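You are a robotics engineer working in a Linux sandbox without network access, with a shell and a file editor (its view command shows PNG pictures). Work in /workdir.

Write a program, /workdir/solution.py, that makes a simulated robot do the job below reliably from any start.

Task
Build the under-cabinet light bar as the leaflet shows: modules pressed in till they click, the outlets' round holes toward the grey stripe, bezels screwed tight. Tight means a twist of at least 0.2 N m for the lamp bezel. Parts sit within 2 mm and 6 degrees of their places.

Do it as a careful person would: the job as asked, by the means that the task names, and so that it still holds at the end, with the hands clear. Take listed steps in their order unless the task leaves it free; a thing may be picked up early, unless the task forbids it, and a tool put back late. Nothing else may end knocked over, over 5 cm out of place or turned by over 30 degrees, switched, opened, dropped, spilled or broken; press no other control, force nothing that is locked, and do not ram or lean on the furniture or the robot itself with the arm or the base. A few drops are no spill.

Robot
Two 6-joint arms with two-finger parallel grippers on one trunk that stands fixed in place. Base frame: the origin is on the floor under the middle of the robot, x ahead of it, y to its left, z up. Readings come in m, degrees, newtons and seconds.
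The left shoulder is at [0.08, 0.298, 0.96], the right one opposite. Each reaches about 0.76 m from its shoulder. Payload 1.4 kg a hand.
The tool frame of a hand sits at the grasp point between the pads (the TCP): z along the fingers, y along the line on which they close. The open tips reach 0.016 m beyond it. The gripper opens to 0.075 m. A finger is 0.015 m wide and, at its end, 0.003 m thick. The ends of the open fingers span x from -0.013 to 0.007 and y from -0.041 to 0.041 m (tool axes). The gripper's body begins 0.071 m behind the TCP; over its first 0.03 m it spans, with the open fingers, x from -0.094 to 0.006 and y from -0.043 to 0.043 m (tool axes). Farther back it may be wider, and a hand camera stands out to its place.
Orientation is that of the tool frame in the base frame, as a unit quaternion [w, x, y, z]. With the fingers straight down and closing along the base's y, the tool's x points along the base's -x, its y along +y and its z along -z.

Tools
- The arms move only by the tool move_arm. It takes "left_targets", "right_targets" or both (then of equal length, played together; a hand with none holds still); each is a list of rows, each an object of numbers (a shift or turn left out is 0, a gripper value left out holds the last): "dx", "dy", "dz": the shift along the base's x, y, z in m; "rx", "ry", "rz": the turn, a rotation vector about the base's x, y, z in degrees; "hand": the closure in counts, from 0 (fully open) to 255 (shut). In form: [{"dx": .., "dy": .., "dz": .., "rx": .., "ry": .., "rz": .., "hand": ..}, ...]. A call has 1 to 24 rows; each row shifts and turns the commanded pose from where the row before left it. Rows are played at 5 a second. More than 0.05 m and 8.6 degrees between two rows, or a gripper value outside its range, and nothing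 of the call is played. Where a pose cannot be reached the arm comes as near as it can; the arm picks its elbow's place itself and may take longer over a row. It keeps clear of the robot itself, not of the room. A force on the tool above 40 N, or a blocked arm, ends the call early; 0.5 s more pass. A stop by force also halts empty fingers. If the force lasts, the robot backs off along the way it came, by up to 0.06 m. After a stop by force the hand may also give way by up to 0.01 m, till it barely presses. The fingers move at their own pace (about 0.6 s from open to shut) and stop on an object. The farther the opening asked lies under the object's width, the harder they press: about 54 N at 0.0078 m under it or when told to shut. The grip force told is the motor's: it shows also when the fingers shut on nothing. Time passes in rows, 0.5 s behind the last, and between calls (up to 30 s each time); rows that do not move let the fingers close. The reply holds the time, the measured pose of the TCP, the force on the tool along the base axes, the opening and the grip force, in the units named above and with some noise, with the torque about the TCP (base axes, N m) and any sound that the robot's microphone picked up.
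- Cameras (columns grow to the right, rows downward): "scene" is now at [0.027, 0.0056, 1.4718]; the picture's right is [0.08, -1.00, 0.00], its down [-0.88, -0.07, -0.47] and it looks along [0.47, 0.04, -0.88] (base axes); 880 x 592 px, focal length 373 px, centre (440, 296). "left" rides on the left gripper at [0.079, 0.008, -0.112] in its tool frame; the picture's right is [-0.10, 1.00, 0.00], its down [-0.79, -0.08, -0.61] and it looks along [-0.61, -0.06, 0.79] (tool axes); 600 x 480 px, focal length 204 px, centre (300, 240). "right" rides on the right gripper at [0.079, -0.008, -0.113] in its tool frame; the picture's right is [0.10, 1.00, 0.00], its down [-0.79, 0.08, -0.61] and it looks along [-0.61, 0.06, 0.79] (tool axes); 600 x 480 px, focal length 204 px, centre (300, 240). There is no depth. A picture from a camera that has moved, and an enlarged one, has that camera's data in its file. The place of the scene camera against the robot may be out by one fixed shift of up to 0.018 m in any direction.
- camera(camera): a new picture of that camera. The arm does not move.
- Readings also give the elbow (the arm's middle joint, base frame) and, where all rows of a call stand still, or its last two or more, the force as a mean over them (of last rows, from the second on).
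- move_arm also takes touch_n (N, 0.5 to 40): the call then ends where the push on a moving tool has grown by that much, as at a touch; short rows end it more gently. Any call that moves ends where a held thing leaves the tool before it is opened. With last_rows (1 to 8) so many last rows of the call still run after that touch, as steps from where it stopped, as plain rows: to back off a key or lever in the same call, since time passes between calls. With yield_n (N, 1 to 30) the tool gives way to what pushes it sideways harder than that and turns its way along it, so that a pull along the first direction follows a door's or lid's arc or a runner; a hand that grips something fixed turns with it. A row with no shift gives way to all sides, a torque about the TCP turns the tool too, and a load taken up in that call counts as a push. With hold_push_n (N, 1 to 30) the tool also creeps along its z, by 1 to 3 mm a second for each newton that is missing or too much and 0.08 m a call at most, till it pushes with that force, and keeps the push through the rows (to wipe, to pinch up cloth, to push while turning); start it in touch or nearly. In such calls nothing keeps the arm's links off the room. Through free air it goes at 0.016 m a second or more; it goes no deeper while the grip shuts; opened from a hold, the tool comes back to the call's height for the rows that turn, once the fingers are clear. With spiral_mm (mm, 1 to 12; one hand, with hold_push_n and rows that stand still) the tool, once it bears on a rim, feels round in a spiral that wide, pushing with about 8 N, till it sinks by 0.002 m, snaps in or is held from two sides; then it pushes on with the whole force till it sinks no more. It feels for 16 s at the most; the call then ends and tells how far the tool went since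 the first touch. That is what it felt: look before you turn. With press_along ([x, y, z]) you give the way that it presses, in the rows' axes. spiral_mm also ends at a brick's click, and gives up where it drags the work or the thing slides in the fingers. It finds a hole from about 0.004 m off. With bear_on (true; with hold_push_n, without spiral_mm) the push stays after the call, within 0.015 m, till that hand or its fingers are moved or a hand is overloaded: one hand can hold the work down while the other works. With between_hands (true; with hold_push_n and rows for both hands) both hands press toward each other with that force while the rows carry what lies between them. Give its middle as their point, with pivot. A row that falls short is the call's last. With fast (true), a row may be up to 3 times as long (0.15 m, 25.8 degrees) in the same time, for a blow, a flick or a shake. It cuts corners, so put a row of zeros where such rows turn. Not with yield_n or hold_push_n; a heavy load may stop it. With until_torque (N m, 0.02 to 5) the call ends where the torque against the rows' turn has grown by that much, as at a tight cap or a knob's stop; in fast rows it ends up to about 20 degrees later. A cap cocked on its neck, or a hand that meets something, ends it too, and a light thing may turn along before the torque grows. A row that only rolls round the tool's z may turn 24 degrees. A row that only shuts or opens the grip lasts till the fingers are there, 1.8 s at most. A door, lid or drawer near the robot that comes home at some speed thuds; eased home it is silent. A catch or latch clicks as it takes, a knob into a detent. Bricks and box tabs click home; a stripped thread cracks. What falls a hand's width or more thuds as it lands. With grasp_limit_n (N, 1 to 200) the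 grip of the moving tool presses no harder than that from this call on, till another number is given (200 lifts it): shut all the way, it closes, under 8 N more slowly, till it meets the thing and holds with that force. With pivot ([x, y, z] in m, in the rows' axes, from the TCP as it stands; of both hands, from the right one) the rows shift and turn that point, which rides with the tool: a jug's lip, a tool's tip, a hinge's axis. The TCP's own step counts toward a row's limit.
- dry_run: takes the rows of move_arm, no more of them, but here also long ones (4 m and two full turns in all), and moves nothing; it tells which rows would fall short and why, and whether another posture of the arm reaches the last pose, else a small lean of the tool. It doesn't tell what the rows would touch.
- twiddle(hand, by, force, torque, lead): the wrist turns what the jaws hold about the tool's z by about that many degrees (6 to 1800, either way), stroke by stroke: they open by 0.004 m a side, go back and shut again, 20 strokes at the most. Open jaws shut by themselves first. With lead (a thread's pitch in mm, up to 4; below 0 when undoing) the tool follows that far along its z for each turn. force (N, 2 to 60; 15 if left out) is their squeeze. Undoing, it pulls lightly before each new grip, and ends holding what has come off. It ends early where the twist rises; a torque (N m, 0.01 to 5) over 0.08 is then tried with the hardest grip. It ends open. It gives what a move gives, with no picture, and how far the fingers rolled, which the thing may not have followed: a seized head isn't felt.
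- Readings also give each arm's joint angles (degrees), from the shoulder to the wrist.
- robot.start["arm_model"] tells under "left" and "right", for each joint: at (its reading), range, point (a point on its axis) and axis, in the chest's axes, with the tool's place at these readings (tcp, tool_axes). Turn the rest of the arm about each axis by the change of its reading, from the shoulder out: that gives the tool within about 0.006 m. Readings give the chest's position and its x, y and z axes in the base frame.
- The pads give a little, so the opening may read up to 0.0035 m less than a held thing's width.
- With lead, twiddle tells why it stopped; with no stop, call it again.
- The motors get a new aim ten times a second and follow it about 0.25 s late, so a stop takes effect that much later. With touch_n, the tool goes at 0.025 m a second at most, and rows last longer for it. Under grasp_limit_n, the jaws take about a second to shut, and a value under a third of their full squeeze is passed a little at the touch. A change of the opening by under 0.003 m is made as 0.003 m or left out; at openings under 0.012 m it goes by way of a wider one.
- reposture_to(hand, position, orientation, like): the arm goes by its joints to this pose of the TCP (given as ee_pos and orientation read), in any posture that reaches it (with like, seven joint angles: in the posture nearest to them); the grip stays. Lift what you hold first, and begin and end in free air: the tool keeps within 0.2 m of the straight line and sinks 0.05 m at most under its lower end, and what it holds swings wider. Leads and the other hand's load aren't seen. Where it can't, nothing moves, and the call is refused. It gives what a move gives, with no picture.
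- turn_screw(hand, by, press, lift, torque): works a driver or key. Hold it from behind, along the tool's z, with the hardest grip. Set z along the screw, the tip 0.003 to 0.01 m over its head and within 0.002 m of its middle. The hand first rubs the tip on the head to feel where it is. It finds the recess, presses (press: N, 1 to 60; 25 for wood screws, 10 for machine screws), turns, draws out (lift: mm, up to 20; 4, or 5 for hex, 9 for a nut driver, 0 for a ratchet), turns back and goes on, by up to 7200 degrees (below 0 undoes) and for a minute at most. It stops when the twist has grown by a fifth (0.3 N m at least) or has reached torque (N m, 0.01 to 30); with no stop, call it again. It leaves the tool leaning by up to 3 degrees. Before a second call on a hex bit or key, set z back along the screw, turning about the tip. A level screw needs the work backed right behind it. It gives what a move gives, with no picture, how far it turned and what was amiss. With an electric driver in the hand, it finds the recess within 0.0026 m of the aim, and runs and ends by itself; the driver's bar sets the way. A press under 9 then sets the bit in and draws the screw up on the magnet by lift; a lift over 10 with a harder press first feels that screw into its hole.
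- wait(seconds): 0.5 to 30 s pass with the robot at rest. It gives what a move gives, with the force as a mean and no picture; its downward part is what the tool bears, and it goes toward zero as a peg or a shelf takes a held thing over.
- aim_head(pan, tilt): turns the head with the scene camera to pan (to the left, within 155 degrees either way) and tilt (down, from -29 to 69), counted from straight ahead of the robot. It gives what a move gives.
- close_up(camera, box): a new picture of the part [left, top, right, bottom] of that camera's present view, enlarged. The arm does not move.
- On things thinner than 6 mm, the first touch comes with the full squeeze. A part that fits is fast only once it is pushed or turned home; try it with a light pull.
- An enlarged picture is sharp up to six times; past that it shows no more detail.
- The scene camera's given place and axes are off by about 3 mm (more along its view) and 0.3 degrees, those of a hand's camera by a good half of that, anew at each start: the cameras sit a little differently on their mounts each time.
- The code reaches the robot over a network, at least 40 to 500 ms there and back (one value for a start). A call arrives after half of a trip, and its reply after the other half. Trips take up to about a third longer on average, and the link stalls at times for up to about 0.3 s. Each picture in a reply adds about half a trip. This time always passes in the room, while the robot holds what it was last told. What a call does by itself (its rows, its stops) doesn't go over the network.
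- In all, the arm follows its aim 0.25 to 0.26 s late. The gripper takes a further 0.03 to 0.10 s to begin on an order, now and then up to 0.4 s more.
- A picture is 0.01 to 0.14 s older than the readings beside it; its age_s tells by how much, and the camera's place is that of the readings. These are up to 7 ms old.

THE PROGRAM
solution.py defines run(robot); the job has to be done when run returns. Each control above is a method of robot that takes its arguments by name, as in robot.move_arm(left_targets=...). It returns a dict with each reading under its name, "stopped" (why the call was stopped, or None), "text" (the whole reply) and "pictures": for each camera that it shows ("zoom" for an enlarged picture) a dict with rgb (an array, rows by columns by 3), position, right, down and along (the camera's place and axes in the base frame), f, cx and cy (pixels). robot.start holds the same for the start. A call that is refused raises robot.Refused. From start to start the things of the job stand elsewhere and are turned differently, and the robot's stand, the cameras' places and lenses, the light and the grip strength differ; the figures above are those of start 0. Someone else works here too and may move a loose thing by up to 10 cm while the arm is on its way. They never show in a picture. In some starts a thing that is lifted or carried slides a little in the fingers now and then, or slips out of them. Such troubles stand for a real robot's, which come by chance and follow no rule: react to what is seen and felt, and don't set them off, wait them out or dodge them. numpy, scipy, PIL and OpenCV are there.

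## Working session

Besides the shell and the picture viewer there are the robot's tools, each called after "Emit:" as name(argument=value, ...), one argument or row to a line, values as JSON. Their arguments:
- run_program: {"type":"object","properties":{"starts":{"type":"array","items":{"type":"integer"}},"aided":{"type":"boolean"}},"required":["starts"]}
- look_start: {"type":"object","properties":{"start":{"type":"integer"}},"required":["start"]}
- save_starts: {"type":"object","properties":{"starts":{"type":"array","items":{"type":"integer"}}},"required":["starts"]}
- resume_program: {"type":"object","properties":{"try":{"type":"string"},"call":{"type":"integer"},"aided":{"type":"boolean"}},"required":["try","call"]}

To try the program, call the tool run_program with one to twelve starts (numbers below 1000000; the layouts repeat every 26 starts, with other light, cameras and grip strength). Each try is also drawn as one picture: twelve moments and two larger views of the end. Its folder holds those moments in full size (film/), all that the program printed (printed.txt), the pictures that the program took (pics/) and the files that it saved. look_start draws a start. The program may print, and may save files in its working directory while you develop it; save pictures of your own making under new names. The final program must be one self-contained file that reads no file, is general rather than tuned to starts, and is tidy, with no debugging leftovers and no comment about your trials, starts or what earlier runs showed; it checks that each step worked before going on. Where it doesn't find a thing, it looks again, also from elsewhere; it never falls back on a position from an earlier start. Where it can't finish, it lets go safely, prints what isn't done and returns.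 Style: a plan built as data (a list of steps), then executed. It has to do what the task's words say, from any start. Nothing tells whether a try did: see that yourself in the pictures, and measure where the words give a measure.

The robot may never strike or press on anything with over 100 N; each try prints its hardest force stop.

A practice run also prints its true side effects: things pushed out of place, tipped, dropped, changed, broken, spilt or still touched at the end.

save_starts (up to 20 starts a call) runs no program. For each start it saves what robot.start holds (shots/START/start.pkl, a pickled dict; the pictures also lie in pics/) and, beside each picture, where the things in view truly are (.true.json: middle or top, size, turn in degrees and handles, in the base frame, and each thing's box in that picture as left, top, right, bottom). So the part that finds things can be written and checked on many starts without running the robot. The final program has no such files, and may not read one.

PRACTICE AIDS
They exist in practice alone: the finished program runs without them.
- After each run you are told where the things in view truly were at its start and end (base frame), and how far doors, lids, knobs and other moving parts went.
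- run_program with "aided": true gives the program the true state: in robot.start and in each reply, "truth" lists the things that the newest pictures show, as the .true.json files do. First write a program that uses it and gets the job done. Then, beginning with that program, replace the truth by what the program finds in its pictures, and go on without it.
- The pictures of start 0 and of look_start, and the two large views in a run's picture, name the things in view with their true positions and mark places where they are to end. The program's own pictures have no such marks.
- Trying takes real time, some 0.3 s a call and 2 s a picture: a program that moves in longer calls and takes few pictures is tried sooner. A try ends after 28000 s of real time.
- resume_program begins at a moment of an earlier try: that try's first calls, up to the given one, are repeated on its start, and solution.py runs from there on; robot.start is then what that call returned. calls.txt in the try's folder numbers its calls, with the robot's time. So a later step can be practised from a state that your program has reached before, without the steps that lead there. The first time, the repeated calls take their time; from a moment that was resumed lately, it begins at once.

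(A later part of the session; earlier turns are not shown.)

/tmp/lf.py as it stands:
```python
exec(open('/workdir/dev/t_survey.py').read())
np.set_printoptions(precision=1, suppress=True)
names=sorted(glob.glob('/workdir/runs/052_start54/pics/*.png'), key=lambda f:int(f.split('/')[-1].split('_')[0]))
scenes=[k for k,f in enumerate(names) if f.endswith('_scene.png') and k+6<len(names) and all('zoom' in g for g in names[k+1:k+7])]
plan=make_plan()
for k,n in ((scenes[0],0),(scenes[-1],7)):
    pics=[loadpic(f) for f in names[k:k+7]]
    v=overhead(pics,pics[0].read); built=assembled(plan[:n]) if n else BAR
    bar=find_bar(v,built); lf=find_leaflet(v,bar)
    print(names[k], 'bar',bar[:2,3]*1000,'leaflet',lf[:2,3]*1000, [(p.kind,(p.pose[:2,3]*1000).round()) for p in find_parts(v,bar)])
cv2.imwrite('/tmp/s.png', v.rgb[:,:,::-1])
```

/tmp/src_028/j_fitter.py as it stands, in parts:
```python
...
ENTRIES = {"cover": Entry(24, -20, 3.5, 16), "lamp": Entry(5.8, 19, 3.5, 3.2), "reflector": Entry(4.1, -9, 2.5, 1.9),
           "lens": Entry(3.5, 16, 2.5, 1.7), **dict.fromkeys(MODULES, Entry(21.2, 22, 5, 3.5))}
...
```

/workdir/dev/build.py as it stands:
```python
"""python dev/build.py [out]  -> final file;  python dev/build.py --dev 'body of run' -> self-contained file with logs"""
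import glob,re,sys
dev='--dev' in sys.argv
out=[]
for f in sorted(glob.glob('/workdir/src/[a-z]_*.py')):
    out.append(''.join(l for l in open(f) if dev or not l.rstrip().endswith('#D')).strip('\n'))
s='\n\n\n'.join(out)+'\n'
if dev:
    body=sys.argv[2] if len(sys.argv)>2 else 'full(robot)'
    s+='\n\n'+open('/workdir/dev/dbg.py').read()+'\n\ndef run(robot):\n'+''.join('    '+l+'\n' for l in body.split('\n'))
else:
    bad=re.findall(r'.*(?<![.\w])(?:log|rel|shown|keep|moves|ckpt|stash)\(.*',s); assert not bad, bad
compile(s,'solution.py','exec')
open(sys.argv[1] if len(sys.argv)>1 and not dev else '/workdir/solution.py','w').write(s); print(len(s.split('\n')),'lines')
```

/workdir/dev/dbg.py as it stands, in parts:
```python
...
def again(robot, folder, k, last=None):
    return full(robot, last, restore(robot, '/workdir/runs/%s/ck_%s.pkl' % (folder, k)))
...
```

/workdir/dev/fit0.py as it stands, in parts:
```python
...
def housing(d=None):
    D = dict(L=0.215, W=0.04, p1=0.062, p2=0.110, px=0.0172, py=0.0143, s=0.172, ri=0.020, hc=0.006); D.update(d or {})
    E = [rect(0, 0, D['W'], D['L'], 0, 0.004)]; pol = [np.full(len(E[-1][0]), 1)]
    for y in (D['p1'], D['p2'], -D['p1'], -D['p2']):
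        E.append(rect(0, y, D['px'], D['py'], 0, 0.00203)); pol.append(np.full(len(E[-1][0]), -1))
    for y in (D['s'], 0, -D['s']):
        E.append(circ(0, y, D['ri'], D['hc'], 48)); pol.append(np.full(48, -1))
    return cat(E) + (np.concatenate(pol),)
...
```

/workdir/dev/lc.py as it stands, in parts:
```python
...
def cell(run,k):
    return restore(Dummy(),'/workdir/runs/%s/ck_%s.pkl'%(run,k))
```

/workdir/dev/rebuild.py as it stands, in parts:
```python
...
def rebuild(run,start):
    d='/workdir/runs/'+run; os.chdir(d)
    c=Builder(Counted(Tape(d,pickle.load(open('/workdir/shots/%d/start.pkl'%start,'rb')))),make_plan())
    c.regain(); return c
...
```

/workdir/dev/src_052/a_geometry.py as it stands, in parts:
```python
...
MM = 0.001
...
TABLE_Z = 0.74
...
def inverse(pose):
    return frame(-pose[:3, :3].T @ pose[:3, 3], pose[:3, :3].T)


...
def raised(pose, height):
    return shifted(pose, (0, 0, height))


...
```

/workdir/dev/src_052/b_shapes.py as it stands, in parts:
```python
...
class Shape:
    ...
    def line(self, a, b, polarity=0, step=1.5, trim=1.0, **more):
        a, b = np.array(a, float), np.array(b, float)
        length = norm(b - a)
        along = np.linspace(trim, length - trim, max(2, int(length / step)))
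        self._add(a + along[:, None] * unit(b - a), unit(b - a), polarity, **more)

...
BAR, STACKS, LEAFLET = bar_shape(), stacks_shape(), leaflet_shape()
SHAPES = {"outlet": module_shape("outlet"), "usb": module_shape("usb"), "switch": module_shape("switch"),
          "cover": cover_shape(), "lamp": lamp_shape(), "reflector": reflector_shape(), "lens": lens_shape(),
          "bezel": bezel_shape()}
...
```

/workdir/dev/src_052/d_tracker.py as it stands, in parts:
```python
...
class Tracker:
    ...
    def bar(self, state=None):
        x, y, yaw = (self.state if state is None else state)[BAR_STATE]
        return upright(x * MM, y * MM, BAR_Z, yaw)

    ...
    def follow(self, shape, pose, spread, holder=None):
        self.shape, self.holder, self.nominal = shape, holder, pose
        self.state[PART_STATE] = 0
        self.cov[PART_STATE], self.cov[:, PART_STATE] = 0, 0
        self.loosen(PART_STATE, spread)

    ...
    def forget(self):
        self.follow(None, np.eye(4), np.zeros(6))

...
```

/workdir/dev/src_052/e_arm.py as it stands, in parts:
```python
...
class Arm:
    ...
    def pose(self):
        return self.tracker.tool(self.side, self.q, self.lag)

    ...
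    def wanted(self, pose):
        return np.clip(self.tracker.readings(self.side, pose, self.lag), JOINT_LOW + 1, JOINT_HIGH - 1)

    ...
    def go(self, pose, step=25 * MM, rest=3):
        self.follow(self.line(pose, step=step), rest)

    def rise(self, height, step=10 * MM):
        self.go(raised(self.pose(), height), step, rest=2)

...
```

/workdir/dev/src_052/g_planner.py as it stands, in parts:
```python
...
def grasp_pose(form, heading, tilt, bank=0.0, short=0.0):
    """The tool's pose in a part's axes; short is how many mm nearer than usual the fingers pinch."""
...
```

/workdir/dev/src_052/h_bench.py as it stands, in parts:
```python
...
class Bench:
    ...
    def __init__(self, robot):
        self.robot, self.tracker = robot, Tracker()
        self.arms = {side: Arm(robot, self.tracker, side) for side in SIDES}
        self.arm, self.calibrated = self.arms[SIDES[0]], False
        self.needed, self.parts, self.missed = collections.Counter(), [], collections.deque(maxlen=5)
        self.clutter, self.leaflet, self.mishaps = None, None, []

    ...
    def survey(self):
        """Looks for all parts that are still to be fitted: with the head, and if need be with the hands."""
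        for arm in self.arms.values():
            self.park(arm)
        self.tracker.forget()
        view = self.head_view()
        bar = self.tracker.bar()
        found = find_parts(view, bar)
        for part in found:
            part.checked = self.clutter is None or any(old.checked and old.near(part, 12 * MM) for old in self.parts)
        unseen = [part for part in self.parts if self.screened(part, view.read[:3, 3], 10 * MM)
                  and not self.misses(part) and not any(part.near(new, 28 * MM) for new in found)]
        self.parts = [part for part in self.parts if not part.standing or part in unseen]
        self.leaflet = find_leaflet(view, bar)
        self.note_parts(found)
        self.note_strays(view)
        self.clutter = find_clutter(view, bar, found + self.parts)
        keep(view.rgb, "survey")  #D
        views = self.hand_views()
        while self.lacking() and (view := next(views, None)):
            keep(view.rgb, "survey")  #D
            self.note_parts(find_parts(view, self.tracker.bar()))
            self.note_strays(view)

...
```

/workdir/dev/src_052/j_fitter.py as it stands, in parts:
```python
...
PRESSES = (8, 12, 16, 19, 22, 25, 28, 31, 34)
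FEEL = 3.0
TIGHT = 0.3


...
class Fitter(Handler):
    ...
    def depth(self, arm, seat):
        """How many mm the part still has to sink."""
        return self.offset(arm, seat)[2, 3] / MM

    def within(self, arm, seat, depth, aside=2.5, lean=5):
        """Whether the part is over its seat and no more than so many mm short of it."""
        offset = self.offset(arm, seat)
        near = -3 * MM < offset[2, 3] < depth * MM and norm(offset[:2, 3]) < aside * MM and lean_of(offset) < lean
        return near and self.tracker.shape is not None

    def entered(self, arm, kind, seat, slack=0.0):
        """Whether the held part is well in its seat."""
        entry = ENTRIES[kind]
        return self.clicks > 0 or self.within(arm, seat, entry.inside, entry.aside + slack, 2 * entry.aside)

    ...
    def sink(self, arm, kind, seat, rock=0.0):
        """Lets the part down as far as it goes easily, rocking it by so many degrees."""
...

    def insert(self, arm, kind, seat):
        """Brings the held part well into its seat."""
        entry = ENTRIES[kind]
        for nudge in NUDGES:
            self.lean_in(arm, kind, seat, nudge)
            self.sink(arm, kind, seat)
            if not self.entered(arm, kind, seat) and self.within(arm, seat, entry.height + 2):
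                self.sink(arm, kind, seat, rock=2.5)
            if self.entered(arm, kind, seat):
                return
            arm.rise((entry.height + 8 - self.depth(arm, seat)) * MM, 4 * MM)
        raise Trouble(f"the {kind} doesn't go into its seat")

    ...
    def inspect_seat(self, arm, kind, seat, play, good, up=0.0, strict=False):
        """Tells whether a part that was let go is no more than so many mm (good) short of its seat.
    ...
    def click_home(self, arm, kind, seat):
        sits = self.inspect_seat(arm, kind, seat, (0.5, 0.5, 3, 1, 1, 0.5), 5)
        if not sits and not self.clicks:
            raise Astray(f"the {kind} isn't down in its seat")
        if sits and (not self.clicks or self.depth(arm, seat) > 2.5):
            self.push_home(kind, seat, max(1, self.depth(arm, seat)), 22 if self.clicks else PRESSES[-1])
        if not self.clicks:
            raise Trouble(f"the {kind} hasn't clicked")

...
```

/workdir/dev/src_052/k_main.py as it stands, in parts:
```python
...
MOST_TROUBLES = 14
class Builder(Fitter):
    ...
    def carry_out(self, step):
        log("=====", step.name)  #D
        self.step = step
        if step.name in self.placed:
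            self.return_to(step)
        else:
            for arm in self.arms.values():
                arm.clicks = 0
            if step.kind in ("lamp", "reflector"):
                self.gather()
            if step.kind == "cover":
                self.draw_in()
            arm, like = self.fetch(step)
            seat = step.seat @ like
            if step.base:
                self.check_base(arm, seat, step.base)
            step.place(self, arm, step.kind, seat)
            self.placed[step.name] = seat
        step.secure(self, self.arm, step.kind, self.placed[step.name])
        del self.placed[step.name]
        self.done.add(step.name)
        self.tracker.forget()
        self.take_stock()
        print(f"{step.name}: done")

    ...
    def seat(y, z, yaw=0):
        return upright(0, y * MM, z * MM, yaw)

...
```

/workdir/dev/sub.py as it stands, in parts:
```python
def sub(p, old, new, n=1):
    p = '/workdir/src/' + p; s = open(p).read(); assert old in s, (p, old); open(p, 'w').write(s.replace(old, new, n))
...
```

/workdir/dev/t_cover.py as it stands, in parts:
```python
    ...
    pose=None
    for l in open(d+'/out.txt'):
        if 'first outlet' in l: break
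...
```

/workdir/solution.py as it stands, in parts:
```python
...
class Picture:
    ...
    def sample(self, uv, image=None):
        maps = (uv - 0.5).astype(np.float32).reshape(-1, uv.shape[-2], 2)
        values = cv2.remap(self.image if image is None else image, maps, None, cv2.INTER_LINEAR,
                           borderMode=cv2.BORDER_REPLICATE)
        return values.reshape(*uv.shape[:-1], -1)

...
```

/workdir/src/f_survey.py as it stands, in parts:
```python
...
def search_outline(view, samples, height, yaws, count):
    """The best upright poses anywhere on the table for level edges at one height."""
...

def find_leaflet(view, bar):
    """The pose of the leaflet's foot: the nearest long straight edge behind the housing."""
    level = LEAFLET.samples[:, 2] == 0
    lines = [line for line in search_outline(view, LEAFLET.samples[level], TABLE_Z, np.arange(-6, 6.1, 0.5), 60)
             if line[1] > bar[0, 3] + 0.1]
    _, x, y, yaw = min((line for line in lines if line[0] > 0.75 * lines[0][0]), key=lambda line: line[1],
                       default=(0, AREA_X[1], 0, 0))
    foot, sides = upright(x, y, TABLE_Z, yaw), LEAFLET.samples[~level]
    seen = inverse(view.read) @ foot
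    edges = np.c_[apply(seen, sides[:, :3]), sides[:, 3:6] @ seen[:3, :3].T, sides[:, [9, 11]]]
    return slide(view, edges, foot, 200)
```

View /tmp/s.png

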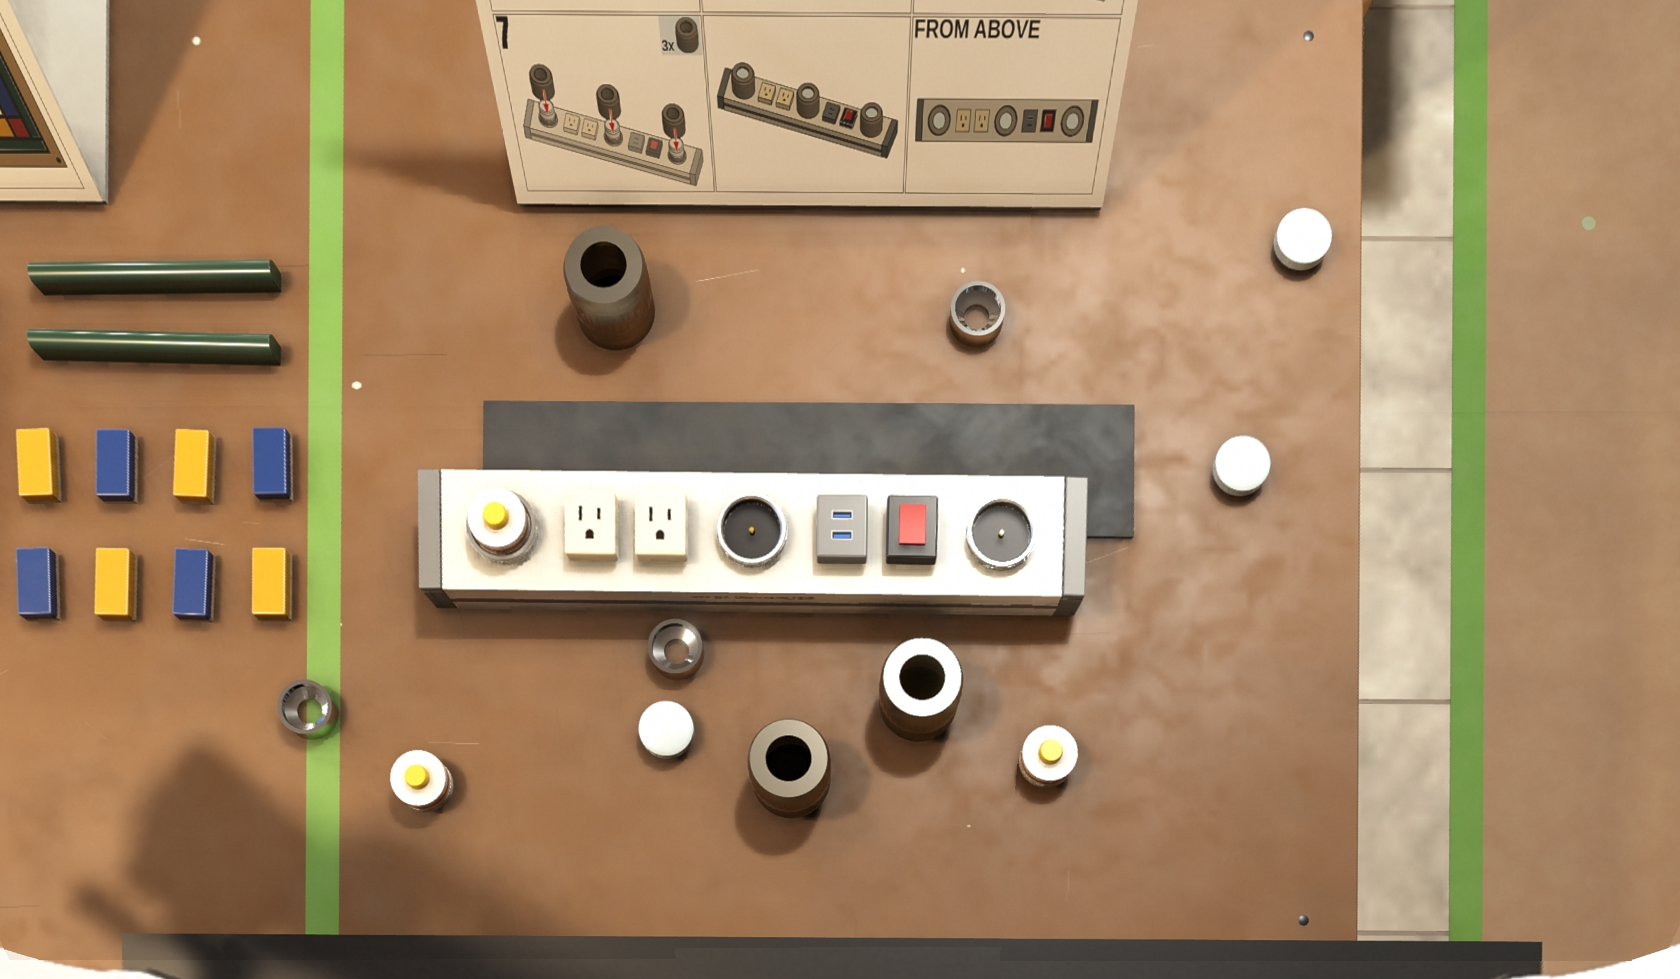

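```bash
cd /workdir; cat > /tmp/fix3.py <<'EOF'
exec(open('dev/sub.py').read())
sub('f_survey.py', '''def find_leaflet(view, bar):
    """The pose of the leaflet's foot: the nearest long straight edge behind the housing."""
    level = LEAFLET.samples[:, 2] == 0
    lines = [line for line in search_outline(view, LEAFLET.samples[level], TABLE_Z, np.arange(-6, 6.1, 0.5), 60)
             if line[1] > bar[0, 3] + 0.1]
''', '''def find_leaflet(view, behind):
    """The pose of the leaflet's foot: the nearest long straight edge behind this x."""
    level = LEAFLET.samples[:, 2] == 0
    lines = [line for line in search_outline(view, LEAFLET.samples[level], TABLE_Z, np.arange(-6, 6.1, 0.5), 60)
             if line[1] > behind]
''')
sub('h_bench.py', "        self.leaflet = find_leaflet(view, bar)\n",
"""        self.mat_x = max(self.mat_x, bar[0, 3])
        self.leaflet = find_leaflet(view, self.mat_x + 0.1)
""")
sub('h_bench.py', "self.clutter, self.leaflet, self.mishaps = None, None, []", "self.clutter, self.leaflet, self.mat_x, self.mishaps = None, None, 0.0, []")
sub('j_fitter.py', '''    def insert(self, arm, kind, seat):
''', '''    def caught(self, arm, kind, seat):
        """Lifts the held part straight off its seat. If the seat holds on to it, it is let down into it again."""
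        entry = ENTRIES[kind]
        arm.go(raised(arm.pose(), (entry.height + 14 - self.depth(arm, seat)) * MM), 4 * MM, rest=1)
        log("  lifted to %.1f" % self.depth(arm, seat))  #D
        if self.depth(arm, seat) > entry.height + 5.5:
            return False
        self.sink(arm, kind, seat, rock=2.5)
        return self.within(arm, seat, entry.height + 1, entry.aside + 1, COCKED)

    def insert(self, arm, kind, seat):
''')
sub('j_fitter.py', '''            if not self.entered(arm, kind, seat) and self.within(arm, seat, entry.height + 2):
                self.sink(arm, kind, seat, rock=2.5)
            if self.entered(arm, kind, seat):
                return
            arm.rise((entry.height + 8 - self.depth(arm, seat)) * MM, 4 * MM)
''', '''            if not self.entered(arm, kind, seat) and self.within(arm, seat, entry.height + 2, lean=COCKED):
                self.sink(arm, kind, seat, rock=2.5)
            if self.entered(arm, kind, seat) or self.caught(arm, kind, seat):
                return
''')
sub('j_fitter.py', "FEEL = 3.0\n", "FEEL = 3.0\nCOCKED = 12\n")
sub('j_fitter.py', '''        sits = self.inspect_seat(arm, kind, seat, (0.5, 0.5, 3, 1, 1, 0.5), 5)
''', '''        sits = self.inspect_seat(arm, kind, seat, (0.5, 0.5, 3, 1, 1, 0.5), 5) or self.within(arm, seat, 7, lean=COCKED)
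''')
sub('k_main.py', '''            if step.kind in ("lamp", "reflector"):
''', '''            if step.kind in ("lamp", "reflector") and self.troubles[step.name] < MOST_TROUBLES / 2:
''')
EOF
python /tmp/fix3.py; diff -r src dev/src_052 | grep -c '^[<>]'
for f in runs/04[2349]_*/out.txt runs/051_*/out.txt; do awk -v F=$f '/=====/{s=$3" "$4; n=0} /in\?/{ n++; if (n>1) print F, s, p, "->", $0; p=$0}' $f; done | sed 's#runs/##; s#/out.txt##' | cut -c1-170
cat > /tmp/chk.py <<'EOF'
exec(open('/workdir/dev/rebuild.py').read().split("def rebuild")[0])
c = cell('051_start65', 7)
for p in c.parts + list(c.missed): p.first_seen, p.sighted = p.middle, False
arm, tr, step = c.arms['left'], c.tracker, c.plan[7]
hold = grasp_pose('lamp', 170, 25)
tr.follow(SHAPES['lamp'], inverse(hold), np.ones(6), 'left')
c.look_at_work = lambda *a, **k: 1
for a in c.arms.values(): a.clicks = 0
for stuck in (False, True):
    arm.q = arm.wanted(raised(tr.bar() @ step.seat, 5.2*MM) @ hold); arm.aim = arm.q.copy(); q0 = arm.q.copy()
    def play(rows, may_stop=False, **o):
        if not stuck: arm.q = arm.aim - arm.lag*arm.friction
        return True
    arm.play = play
    print(stuck, '%.1f' % c.depth(arm, step.seat), c.entered(arm,'lamp',step.seat), c.caught(arm, 'lamp', step.seat), '%.1f' % c.depth(arm, step.seat))
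tr.forget(); print(c.within(arm, step.seat, 7, lean=COCKED))
EOF
python /tmp/chk.py 2>&1 | tail; sed -i 's/find_leaflet(v,bar)/find_leaflet(v,0.5236+0.1)/' /tmp/lf.py; python /tmp/lf.py | cut -c1-110; grep -n "find_leaflet" dev/*.py | cut -c1-80
```

```text
31
042_start63 left end   58   in? [ 6.5 -0.1 29.5  1.4 -1.3 -0.6] ->   76   in? [ 0.5  1.  13.   1.5  0.1 -0.3]
042_start83 right end  178   in? [-18.7  -5.1  28.9  -1.8  -0.5  -0.6] ->  194   in? [ 0.3  0.9 11.8 -2.5  1.5 -0.6]
042_start83 first outlet  233   in? [-0.8 -0.2  9.6 -0.1 -1.3  1.4] ->  237   in? [-1.3  0.1  1.3  0.1 -0.   0.2]
042_start90 right end  169   in? [-6.8  0.1 29.4  1.2  2.2  0.3] ->  187   in? [ 0.3  0.6 12.5  1.1  0.7 -0.1]
043_start13 left end   60   in? [ 4.8  0.1 32.   0.7 -3.7 -0.4] ->   75   in? [-1.1  0.6 12.8  0.2 -0.2  0. ]
043_start14 left end  100   in? [ 5.3  0.2 29.3  1.7 -1.9 -0.5] ->  117   in? [ 7.  -0.8 29.2  1.5 -1.5 -0.6]
043_start14 left end  117   in? [ 7.  -0.8 29.2  1.5 -1.5 -0.6] ->  133   in? [ 1.   0.1 11.2  1.9 -0.1 -0. ]
043_start14 right end  190   in? [-3.3 -0.1 29.4  0.5  1.2  0.2] ->  206   in? [-8.1  0.8 29.7 -0.7  0.4  0. ]
043_start14 right end  206   in? [-8.1  0.8 29.7 -0.7  0.4  0. ] ->  223   in? [-2.3  0.9 29.3 -0.2  1.4  0.1]
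043_start14 right end  223   in? [-2.3  0.9 29.3 -0.2  1.4  0.1] ->  240   in? [ 2.7  1.3 11.   0.2  1.3 -0.1]
043_start15 left end   85   in? [ 3.   0.9 29.6  1.  -1.2 -0.4] ->  101   in? [ 3.8  1.3 29.7  1.1 -0.8 -0.1]
043_start15 left end  101   in? [ 3.8  1.3 29.7  1.1 -0.8 -0.1] ->  116   in? [ 3.7  0.7 30.3  1.2  0.5  0.1]
043_start15 left end  116   in? [ 3.7  0.7 30.3  1.2  0.5  0.1] ->  132   in? [-0.   0.9 12.3  1.2 -0.4  0.3]
043_start16 left end  184   in? [ 9.3 -0.  29.  -1.1 -1.2 -0.1] ->  201   in? [ 6.2  0.4 29.4 -0.3 -1.5 -0.2]
043_start16 left end  201   in? [ 6.2  0.4 29.4 -0.3 -1.5 -0.2] ->  221   in? [ 3.2  0.5 29.2 -1.  -1.2 -0. ]
043_start16 left end  221   in? [ 3.2  0.5 29.2 -1.  -1.2 -0. ] ->  237   in? [ 3.7  0.3 29.7  0.3 -0.8 -0.2]
043_start16 left end  237   in? [ 3.7  0.3 29.7  0.3 -0.8 -0.2] ->  252   in? [12.5  0.3 29.5  0.4 -1.9 -0.4]
043_start16 left end  252   in? [12.5  0.3 29.5  0.4 -1.9 -0.4] ->  268   in? [ 6.8  0.5 29.4 -0.4 -1.  -0.1]
043_start16 USB module  562   in? [ 0.1 -0.9 18.4  0.5  3.1 -1. ] ->  567   in? [-0.3 -0.7  0.7  0.   0.9 -0.5]
044_start39 USB module  451   in? [ 0.8  1.5 18.7  1.3  2.2  1. ] ->  456   in? [ 0.7  0.5  3.8 -1.1 -0.8  1.4]
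049_start25 switch   368   in? [ 3.5 -0.3 13.2 -0.1 -2.1  0.2] ->  384   in? [ 3.3 -0.9 21.4 -1.6  0.3  0.2]
049_start25 switch   384   in? [ 3.3 -0.9 21.4 -1.6  0.3  0.2] ->  398   in? [-4.8 -1.3 20.4 -2.5  4.1  0.2]
049_start25 switch   398   in? [-4.8 -1.3 20.4 -2.5  4.1  0.2] ->  414   in? [ 1.5 -0.8 18.8 -1.7  0.1 -0.7]
049_start25 switch   414   in? [ 1.5 -0.8 18.8 -1.7  0.1 -0.7] ->  419   in? [ 1.3 -0.5  0.3 -0.3 -0.1  0.6]
049_start73 USB module  503   in? [-0.8 -0.3 10.9 -1.1 -0.7  1. ] ->  507   in? [-0.6  0.1  1.6 -0.5  0.1  0.7]
049_start87 USB module  276   in? [ 0.8 -0.6 18.8  0.4 -1.7 -1.3] ->  280   in? [ 1.2 -0.   1.6  0.6 -2.1 -0.3]
049_start87 middle lamp  473   in? [ 1.1  0.4  4.5 -2.3  5.4 -0.2] ->  490   in? [ 0.8  0.7  4.7 -0.4  2.6  0.1]
051_start43 first outlet  347   in? [-1.4 -0.2  7.8  0.  -0.9  0. ] ->  351   in? [-1.4 -0.1  1.4  0.8  0.3 -0.5]
051_start43 second outlet  418   in? [-1.5 -0.9 18.9 -1.5 -1.6  0.9] ->  423   in? [-0.7 -0.8  1.3 -0.   0.9 -0.6]
051_start99 right end  380   in? [-6.3  0.9 29.8  1.5  1.8 -0.7] ->  396   in? [ 1.3  1.3 12.8  1.2  0.1 -0.7]
051_start99 USB module  597   in? [-1.5 -3.  20.4 -0.8  0.2 -1.1] ->  613   in? [-1.1 -0.5  1.  -0.9 -0.1 -0.2]
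 816   lifted to 17.7
False -14.2 False False 17.7
 816   lifted to -14.2
 816   in? [-37.3  54.6 -14.2  10.6 -13.9  49.2]
True -14.2 False False -14.2
False
/workdir/runs/052_start54/pics/029_scene.png bar [523.6  22.5] leaflet [706.4  21.6] [('lens', array([336., 12
/workdir/runs/052_start54/pics/646_scene.png bar [459.   62.8] leaflet [706.4  21.6] [('lens', array([336., 12
dev/solution_045.py:1393:def find_leaflet(view, bar):
dev/solution_045.py:1876:        self.parts, self.leaflet = [part for part in se
dev/solution_052.py:1398:def find_leaflet(view, bar):
dev/solution_052.py:1905:        self.leaflet = find_leaflet(view, bar)
dev/t_rooms.py:5:    cl=find_clutter(v,bar,parts); leaf=find_leaflet(v,bar)
```

```bash
cd /workdir; sed -i "s/grasp_pose('lamp', 170, 25)/grasp_pose('lamp', -30, 25)/" /tmp/chk.py; python /tmp/chk.py 2>&1 | tail; python dev/build.py; awk 'length>120' solution.py; python -c "import solution"; python -c "
import random; random.seed(53); print([(n, n%26) for n in random.sample(range(200,1000),12)])"
```

```text
 816   lifted to 19.8
False 5.2 False False 19.8
 816   lifted to 5.2
 816   sunk [ 0.7 -0.3  7.6 -0.1 -0.2  0. ] 2.5
 816   in? [ 0.7 -0.3  7.6 -0.1 -0.2  0. ]
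True 5.2 False False 7.6
False
2846 lines
[(831, 25), (421, 5), (667, 17), (714, 12), (928, 18), (694, 18), (935, 25), (733, 5), (569, 23), (951, 15), (665, 15), (945, 9)]
```

```bash
cd /workdir; python - <<'EOF'
exec(open('dev/sub.py').read())
sub('j_fitter.py', "return self.within(arm, seat, entry.height + 1, entry.aside + 1, COCKED)", "return self.within(arm, seat, entry.height + 2, entry.aside + 1, COCKED)")
EOF
python /tmp/chk.py | tail -3; python dev/build.py; awk 'length>120' solution.py; python -c "import solution"; rm -rf dev/src_053; cp -r src dev/src_053; cp solution.py dev/solution_053.py
```

```text
 816   in? [ 0.7 -0.3  7.6 -0.1 -0.2  0. ]
True 5.2 False True 7.6
False
2846 lines
```

Emit:
run_program(
  starts=[831,421,667,714],
)

```text
start 831: the program ran to its end; ended at 2395 s after 1291 calls; force stops 0; side effects: none; picture: runs/054_start831/film.png
truly, at the start (base frame, m): reflector middle [0.449, -0.049, 0.746], turned -120.0 degrees; frosted lens middle [0.466, 0.106, 0.746], turned 102.0 degrees; reflector middle [0.396, 0.291, 0.746], turned 92.0 degrees; frosted lens middle [0.412, -0.144, 0.746], turned -52.0 degrees; reflector middle [0.343, 0.169, 0.746], turned -105.0 degrees; frosted lens middle [0.746, -0.253, 0.746], turned -61.0 degrees; end cover middle [0.594, -0.321, 0.755], turned -33.0 degrees; end cover middle [0.634, 0.303, 0.755], turned -136.0 degrees; lamp module middle [0.505, 0.333, 0.75], turned -45.0 degrees; lamp bezel middle [0.685, 0.146, 0.759], turned -92.0 degrees; lamp module middle [0.481, 0.229, 0.75], turned -81.0 degrees; lamp bezel middle [0.738, 0.291, 0.759], turned 80.0 degrees; lamp module middle [0.364, 0.057, 0.75], turned 133.0 degrees; lamp bezel middle [0.703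, 0.038, 0.759], turned 36.0 degrees; outlet module middle [0.42, -0.273, 0.756], turned -101.0 degrees; outlet module middle [0.698, -0.13, 0.756], turned 166.0 degrees
truly, at the end (base frame, m): frosted lens middle [0.576, 0.192, 0.802], turned 113.0 degrees; frosted lens middle [0.576, 0.02, 0.802], turned -27.0 degrees; frosted lens middle [0.575, -0.152, 0.802], turned -61.0 degrees; end cover middle [0.574, -0.203, 0.758], turned -90.0 degrees; end cover middle [0.575, 0.244, 0.758], turned 90.0 degrees; lamp bezel middle [0.575, 0.192, 0.793], turned -90.0 degrees; lamp bezel middle [0.574, -0.152, 0.793], turned 13.0 degrees; lamp bezel middle [0.575, 0.02, 0.793], turned 34.0 degrees; outlet module middle [0.575, 0.13, 0.768], turned -90.0 degrees; outlet module middle [0.575, 0.082, 0.768], turned -90.0 degrees; charger module middle [0.575, -0.042, 0.768], turned 91.0 degrees; switch module middle [0.575, -0.09, 0.768], turned -89.0 degrees; yellow border tile middle [0.487, 0.517, 0.745], turned -1.0 degrees; blue border tile middle [0.487, 0.573, 0.745], turned 2.0 degrees; blue border tile middle [0.487, 0.461, 0.745], turned -2.0 degrees; yellow border tile middle [0.488, 0.405, 0.745], turned 0.0 degrees
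left end cover: done
right end cover: done
first outlet: done
second outlet: done
USB module: done
switch: done
left lamp: done
middle lamp: done
right lamp: done
left reflector: done
middle reflector: done
right reflector: done
left lens: done
middle lens: done
right lens: the fingers didn't get hold of the lens
right lens: done
left bezel: done
middle bezel: done
right bezel: done
The light bar is built.

start 421: the program ran to its end; ended at 2438 s after 1387 calls; force stops 0; side effects: none; picture: runs/054_start421/film.png
truly, at the start (base frame, m): reflector middle [0.624, 0.109, 0.746], turned 134.0 degrees; frosted lens middle [0.768, -0.358, 0.746], turned 172.0 degrees; reflector middle [0.406, -0.002, 0.746], turned -128.0 degrees; frosted lens middle [0.377, -0.22, 0.746], turned -110.0 degrees; reflector middle [0.434, -0.151, 0.746], turned -90.0 degrees; frosted lens middle [0.647, -0.235, 0.746], turned -17.0 degrees; end cover middle [0.453, -0.385, 0.755], turned 8.0 degrees; end cover middle [0.579, 0.23, 0.755], turned 1.0 degrees; lamp module middle [0.328, 0.066, 0.75], turned -13.0 degrees; lamp bezel middle [0.731, 0.17, 0.759], turned 31.0 degrees; lamp module middle [0.451, -0.098, 0.75], turned -174.0 degrees; lamp bezel middle [0.623, -0.026, 0.759], turned -93.0 degrees; lamp module middle [0.305, 0.159, 0.75], turned -36.0 degrees; lamp bezel middle [0.633, -0.144, 0.759], turned -80.0 degrees; outlet module middle [0.357, -0.135, 0.756], turned 27.0 degrees; outlet module middle [0.649, -0.328, 0.756], turned 18.0 degrees
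truly, at the end (base frame, m): frosted lens middle [0.525, -0.253, 0.802], turned 164.0 degrees; frosted lens middle [0.513, 0.091, 0.802], turned -73.0 degrees; frosted lens middle [0.519, -0.081, 0.802], turned -5.0 degrees; end cover middle [0.511, 0.142, 0.758], turned 92.0 degrees; end cover middle [0.526, -0.305, 0.758], turned -88.0 degrees; lamp bezel middle [0.524, -0.253, 0.793], turned -119.0 degrees; lamp bezel middle [0.512, 0.091, 0.793], turned -15.0 degrees; lamp bezel middle [0.518, -0.081, 0.793], turned -75.0 degrees; outlet module middle [0.515, 0.029, 0.768], turned -88.0 degrees; outlet module middle [0.516, -0.019, 0.768], turned -88.0 degrees; charger module middle [0.52, -0.143, 0.768], turned -88.0 degrees; switch module middle [0.522, -0.191, 0.768], turned 92.0 degrees; blue border tile middle [0.437, 0.473, 0.745], turned 2.0 degrees; yellow border tile middle [0.437, 0.417, 0.745], turned -1.0 degrees; blue border tile middle [0.437, 0.361, 0.745], turned -2.0 degrees; yellow border tile middle [0.522, 0.473, 0.745], turned 3.0 degrees
left end cover: done
right end cover: done
first outlet: done
second outlet: done
USB module: done
switch: done
left lamp: done
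middle lamp: done
right lamp: done
left reflector: done
middle reflector: done
right reflector: done
left lens: done
middle lens: done
right lens: done
left bezel: the bezel doesn't go onto its seat
left bezel: done
middle bezel: done
right bezel: the left arm was stopped: stopped in row 7 (left hand): the held thing left the tool; the commanded pose is now the measured one
right bezel: the right arm was stopped: stopped in row 5 (right hand): the held thing left the tool; the commanded pose is now the measured one
right bezel: done
The light bar is built.

start 667: the program ran to its end; ended at 688 s after 396 calls; force stops 0; side effects: none; picture: runs/054_start667/film.png
truly, at the start (base frame, m): reflector middle [0.511, 0.244, 0.746], turned 70.0 degrees; frosted lens middle [0.458, -0.074, 0.746], turned -169.0 degrees; reflector middle [0.432, 0.012, 0.746], turned -31.0 degrees; frosted lens middle [0.327, -0.065, 0.746], turned 26.0 degrees; reflector middle [0.677, -0.026, 0.746], turned 10.0 degrees; frosted lens middle [0.423, -0.163, 0.746], turned 2.0 degrees; end cover middle [0.395, -0.359, 0.755], turned -60.0 degrees; end cover middle [0.488, 0.054, 0.755], turned -3.0 degrees; lamp module middle [0.768, 0.246, 0.75], turned 127.0 degrees; lamp bezel middle [0.712, 0.137, 0.759], turned -83.0 degrees; lamp module middle [0.344, 0.117, 0.75], turned 137.0 degrees; lamp bezel middle [0.712, 0.052, 0.759], turned -78.0 degrees; lamp module middle [0.432, 0.165, 0.75], turned 91.0 degrees; lamp bezel middle [0.773, -0.334, 0.759], turned -4.0 degrees; outlet module middle [0.691, -0.264, 0.756], turned 175.0 degrees; outlet module middle [0.582, -0.35, 0.756], turned 152.0 degrees
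truly, at the end (base frame, m): reflector middle [0.511, 0.244, 0.746], turned 70.0 degrees; frosted lens middle [0.458, -0.074, 0.746], turned -169.0 degrees; reflector middle [0.432, 0.012, 0.746], turned -31.0 degrees; frosted lens middle [0.327, -0.065, 0.746], turned 26.0 degrees; reflector middle [0.646, -0.031, 0.746], turned 9.0 degrees; frosted lens middle [0.423, -0.163, 0.746], turned 2.0 degrees; end cover middle [0.575, -0.253, 0.758], turned -90.0 degrees; end cover middle [0.574, 0.193, 0.758], turned 90.0 degrees; lamp module middle [0.733, 0.204, 0.75], turned 128.0 degrees; lamp bezel middle [0.712, 0.137, 0.759], turned -83.0 degrees; lamp module middle [0.344, 0.117, 0.75], turned 137.0 degrees; lamp bezel middle [0.673, 0.072, 0.759], turned -77.0 degrees; lamp module middle [0.432, 0.165, 0.75], turned 91.0 degrees; lamp bezel middle [0.752, -0.295, 0.759], turned -10.0 degrees; outlet module middle [0.691, -0.264, 0.756], turned 175.0 degrees; outlet module middle [0.582, -0.35, 0.756], turned 152.0 degrees
left end cover: done
right end cover: the cover isn't on its rail
right end cover: the cover is out of reach
right end cover: the cover is out of reach
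right end cover: the cover is out of reach
right end cover: the cover is out of reach
right end cover: the cover is out of reach
right end cover: the cover is out of reach
right end cover: the cover is out of reach
right end cover: the cover is out of reach
right end cover: the cover is out of reach
right end cover: the cover is out of reach
right end cover: the cover is out of reach
right end cover: the cover is out of reach
right end cover: the cover is out of reach
Not done: right end cover, first outlet, second outlet, USB module, switch, left lamp, middle lamp, right lamp, left reflector, middle reflector, right reflector, left lens, middle lens, right lens, left bezel, middle bezel, right bezel.

start 714: the program ran to its end; ended at 2007 s after 1219 calls; force stops 0; side effects: none; picture: runs/054_start714/film.png
truly, at the start (base frame, m): reflector middle [0.457, 0.201, 0.746], turned -100.0 degrees; frosted lens middle [0.702, -0.027, 0.746], turned -137.0 degrees; reflector middle [0.376, 0.439, 0.746], turned -98.0 degrees; frosted lens middle [0.666, -0.117, 0.746], turned -31.0 degrees; reflector middle [0.481, 0.053, 0.746], turned -179.0 degrees; frosted lens middle [0.523, -0.179, 0.746], turned 70.0 degrees; end cover middle [0.701, -0.187, 0.755], turned 101.0 degrees; end cover middle [0.562, 0.427, 0.755], turned 169.0 degrees; lamp module middle [0.438, 0.291, 0.75], turned -45.0 degrees; lamp bezel middle [0.697, 0.281, 0.759], turned -131.0 degrees; lamp module middle [0.403, 0.14, 0.75], turned 14.0 degrees; lamp bezel middle [0.673, 0.433, 0.759], turned 62.0 degrees; lamp module middle [0.396, 0.021, 0.75], turned 90.0 degrees; lamp bezel middle [0.688, 0.103, 0.759], turned 23.0 degrees; outlet module middle [0.482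, -0.001, 0.756], turned 95.0 degrees; outlet module middle [0.597, -0.209, 0.756], turned 71.0 degrees
truly, at the end (base frame, m): frosted lens middle [0.576, 0.295, 0.802], turned -83.0 degrees; frosted lens middle [0.573, -0.049, 0.803], turned -22.0 degrees; frosted lens middle [0.575, 0.123, 0.802], turned 101.0 degrees; end cover middle [0.573, -0.101, 0.758], turned -90.0 degrees; end cover middle [0.576, 0.346, 0.758], turned 90.0 degrees; lamp bezel middle [0.574, 0.123, 0.793], turned -117.0 degrees; lamp bezel middle [0.575, 0.295, 0.793], turned 55.0 degrees; lamp bezel middle [0.572, -0.049, 0.793], turned 25.0 degrees; outlet module middle [0.575, 0.233, 0.768], turned -90.0 degrees; outlet module middle [0.574, 0.185, 0.768], turned -91.0 degrees; charger module middle [0.573, 0.061, 0.768], turned -92.0 degrees; switch module middle [0.573, 0.013, 0.768], turned -91.0 degrees; yellow border tile middle [0.488, 0.505, 0.745], turned 0.0 degrees; blue border tile middle [0.487, 0.561, 0.745], turned -2.0 degrees; yellow border tile middle [0.487, 0.617, 0.745], turned -1.0 degrees; blue border tile middle [0.487, 0.673, 0.745], turned 2.0 degrees
left end cover: done
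right end cover: done
first outlet: done
second outlet: done
USB module: done
switch: done
left lamp: done
middle lamp: done
right lamp: done
left reflector: done
middle reflector: done
right reflector: done
left lens: done
middle lens: done
right lens: done
left bezel: done
middle bezel: done
right bezel: done
The light bar is built.
```

```bash
cd /workdir; P=runs/054_start667/pics; ls $P | grep png | sort -n | awk -F_ '$1>=230' | head -70 | tr '\n' ' '; echo; grep -n "wait" runs/054_start667/calls.txt | head -8; sed -n '215,300p' runs/054_start667/calls.txt | awk '{printf "%s:%s ", $1, $4}'
```

```text
236_scene.png 237_zoom.png 238_zoom.png 239_zoom.png 240_zoom.png 241_zoom.png 242_zoom.png 247_left.png 248_zoom.png 251_zoom.png 254_zoom.png 259_left.png 260_zoom.png 273_left.png 274_zoom.png 279_left.png 280_zoom.png 287_right.png 288_zoom.png 291_zoom.png 294_zoom.png 298_right.png 299_zoom.png 309_right.png 310_zoom.png 315_right.png 316_zoom.png 321_right.png 322_zoom.png 326_right.png 327_zoom.png 332_scene.png 333_zoom.png 334_zoom.png 335_zoom.png 336_zoom.png 337_zoom.png 338_zoom.png 340_scene.png 341_zoom.png 342_zoom.png 343_zoom.png 344_zoom.png 345_zoom.png 346_zoom.png 348_scene.png 349_zoom.png 350_zoom.png 351_zoom.png 352_zoom.png 353_zoom.png 354_zoom.png 356_scene.png 357_zoom.png 358_zoom.png 359_zoom.png 360_zoom.png 361_zoom.png 362_zoom.png 364_scene.png 365_zoom.png 366_zoom.png 367_zoom.png 368_zoom.png 369_zoom.png 370_zoom.png 372_scene.png 373_zoom.png 374_zoom.png 375_zoom.png 
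1:1 1.7 s wait
289:289 499.6 s wait
300:300 521.9 s wait
308:308 535.5 s wait
316:316 550.0 s wait
324:324 564.6 s wait
332:332 578.4 s wait
340:340 593.0 s wait
215:move_arm 216:close_up 217:move_arm 218:move_arm 219:close_up 220:move_arm 221:move_arm 222:move_arm 223:move_arm 224:camera 225:close_up 226:move_arm 227:move_arm 228:move_arm 229:move_arm 230:move_arm 231:move_arm 232:move_arm 233:move_arm 234:move_arm 235:move_arm 236:move_arm 237:camera 238:close_up 239:move_arm 240:move_arm 241:move_arm 242:move_arm 243:camera 244:close_up 245:move_arm 246:move_arm 247:move_arm 248:move_arm 249:move_arm 250:camera 251:close_up 252:move_arm 253:move_arm 254:close_up 255:move_arm 256:move_arm 257:close_up 258:move_arm 259:move_arm 260:move_arm 261:camera 262:close_up 263:move_arm 264:move_arm 265:move_arm 266:move_arm 267:move_arm 268:move_arm 269:move_arm 270:move_arm 271:camera 272:close_up 273:move_arm 274:move_arm 275:move_arm 276:move_arm 277:camera 278:close_up 279:move_arm 280:move_arm 281:move_arm 282:move_arm 283:camera 284:close_up 285:move_arm 286:move_arm 287:camera 288:close_up 289:wait 290:move_arm 291:move_arm 292:move_arm 293:camera 294:close_up 295:close_up 296:close_up 297:close_up 298:close_up 299:close_up 300:wait 
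```

Emit:
save_starts(
  starts=[667],
)

```text
shots/667: start.pkl, pics/000_scene.true.json, pics/000_right.true.json, pics/000_left.true.json
```

```bash
cd /workdir; P=runs/054_start667/pics; python dev/sheet.py /tmp/s.png 440 $P/309_right.png $P/310_zoom.png $P/315_right.png $P/316_zoom.png $P/321_right.png $P/322_zoom.png $P/326_right.png $P/327_zoom.png $P/279_left.png; grep -n "cover" src/b_shapes.py | head -20
```

```text
185:def cover_shape():
276:          "cover": cover_shape(), "lamp": lamp_shape(), "reflector": reflector_shape(), "lens": lens_shape(),
281:MARKED = ("cover", "usb", "switch", "bezel")
301:    if kind == "cover":
336:    add_fall("cover", "on end", (1, 0, 0), (24, 0, 17), angle=80)
337:    add_fall("cover", "on its other end", (-1, 0, 0), (-24, 0, 17), angle=80)
339:        add_fall("cover", way, up, (24, 0, 15), "on end", 90)
```

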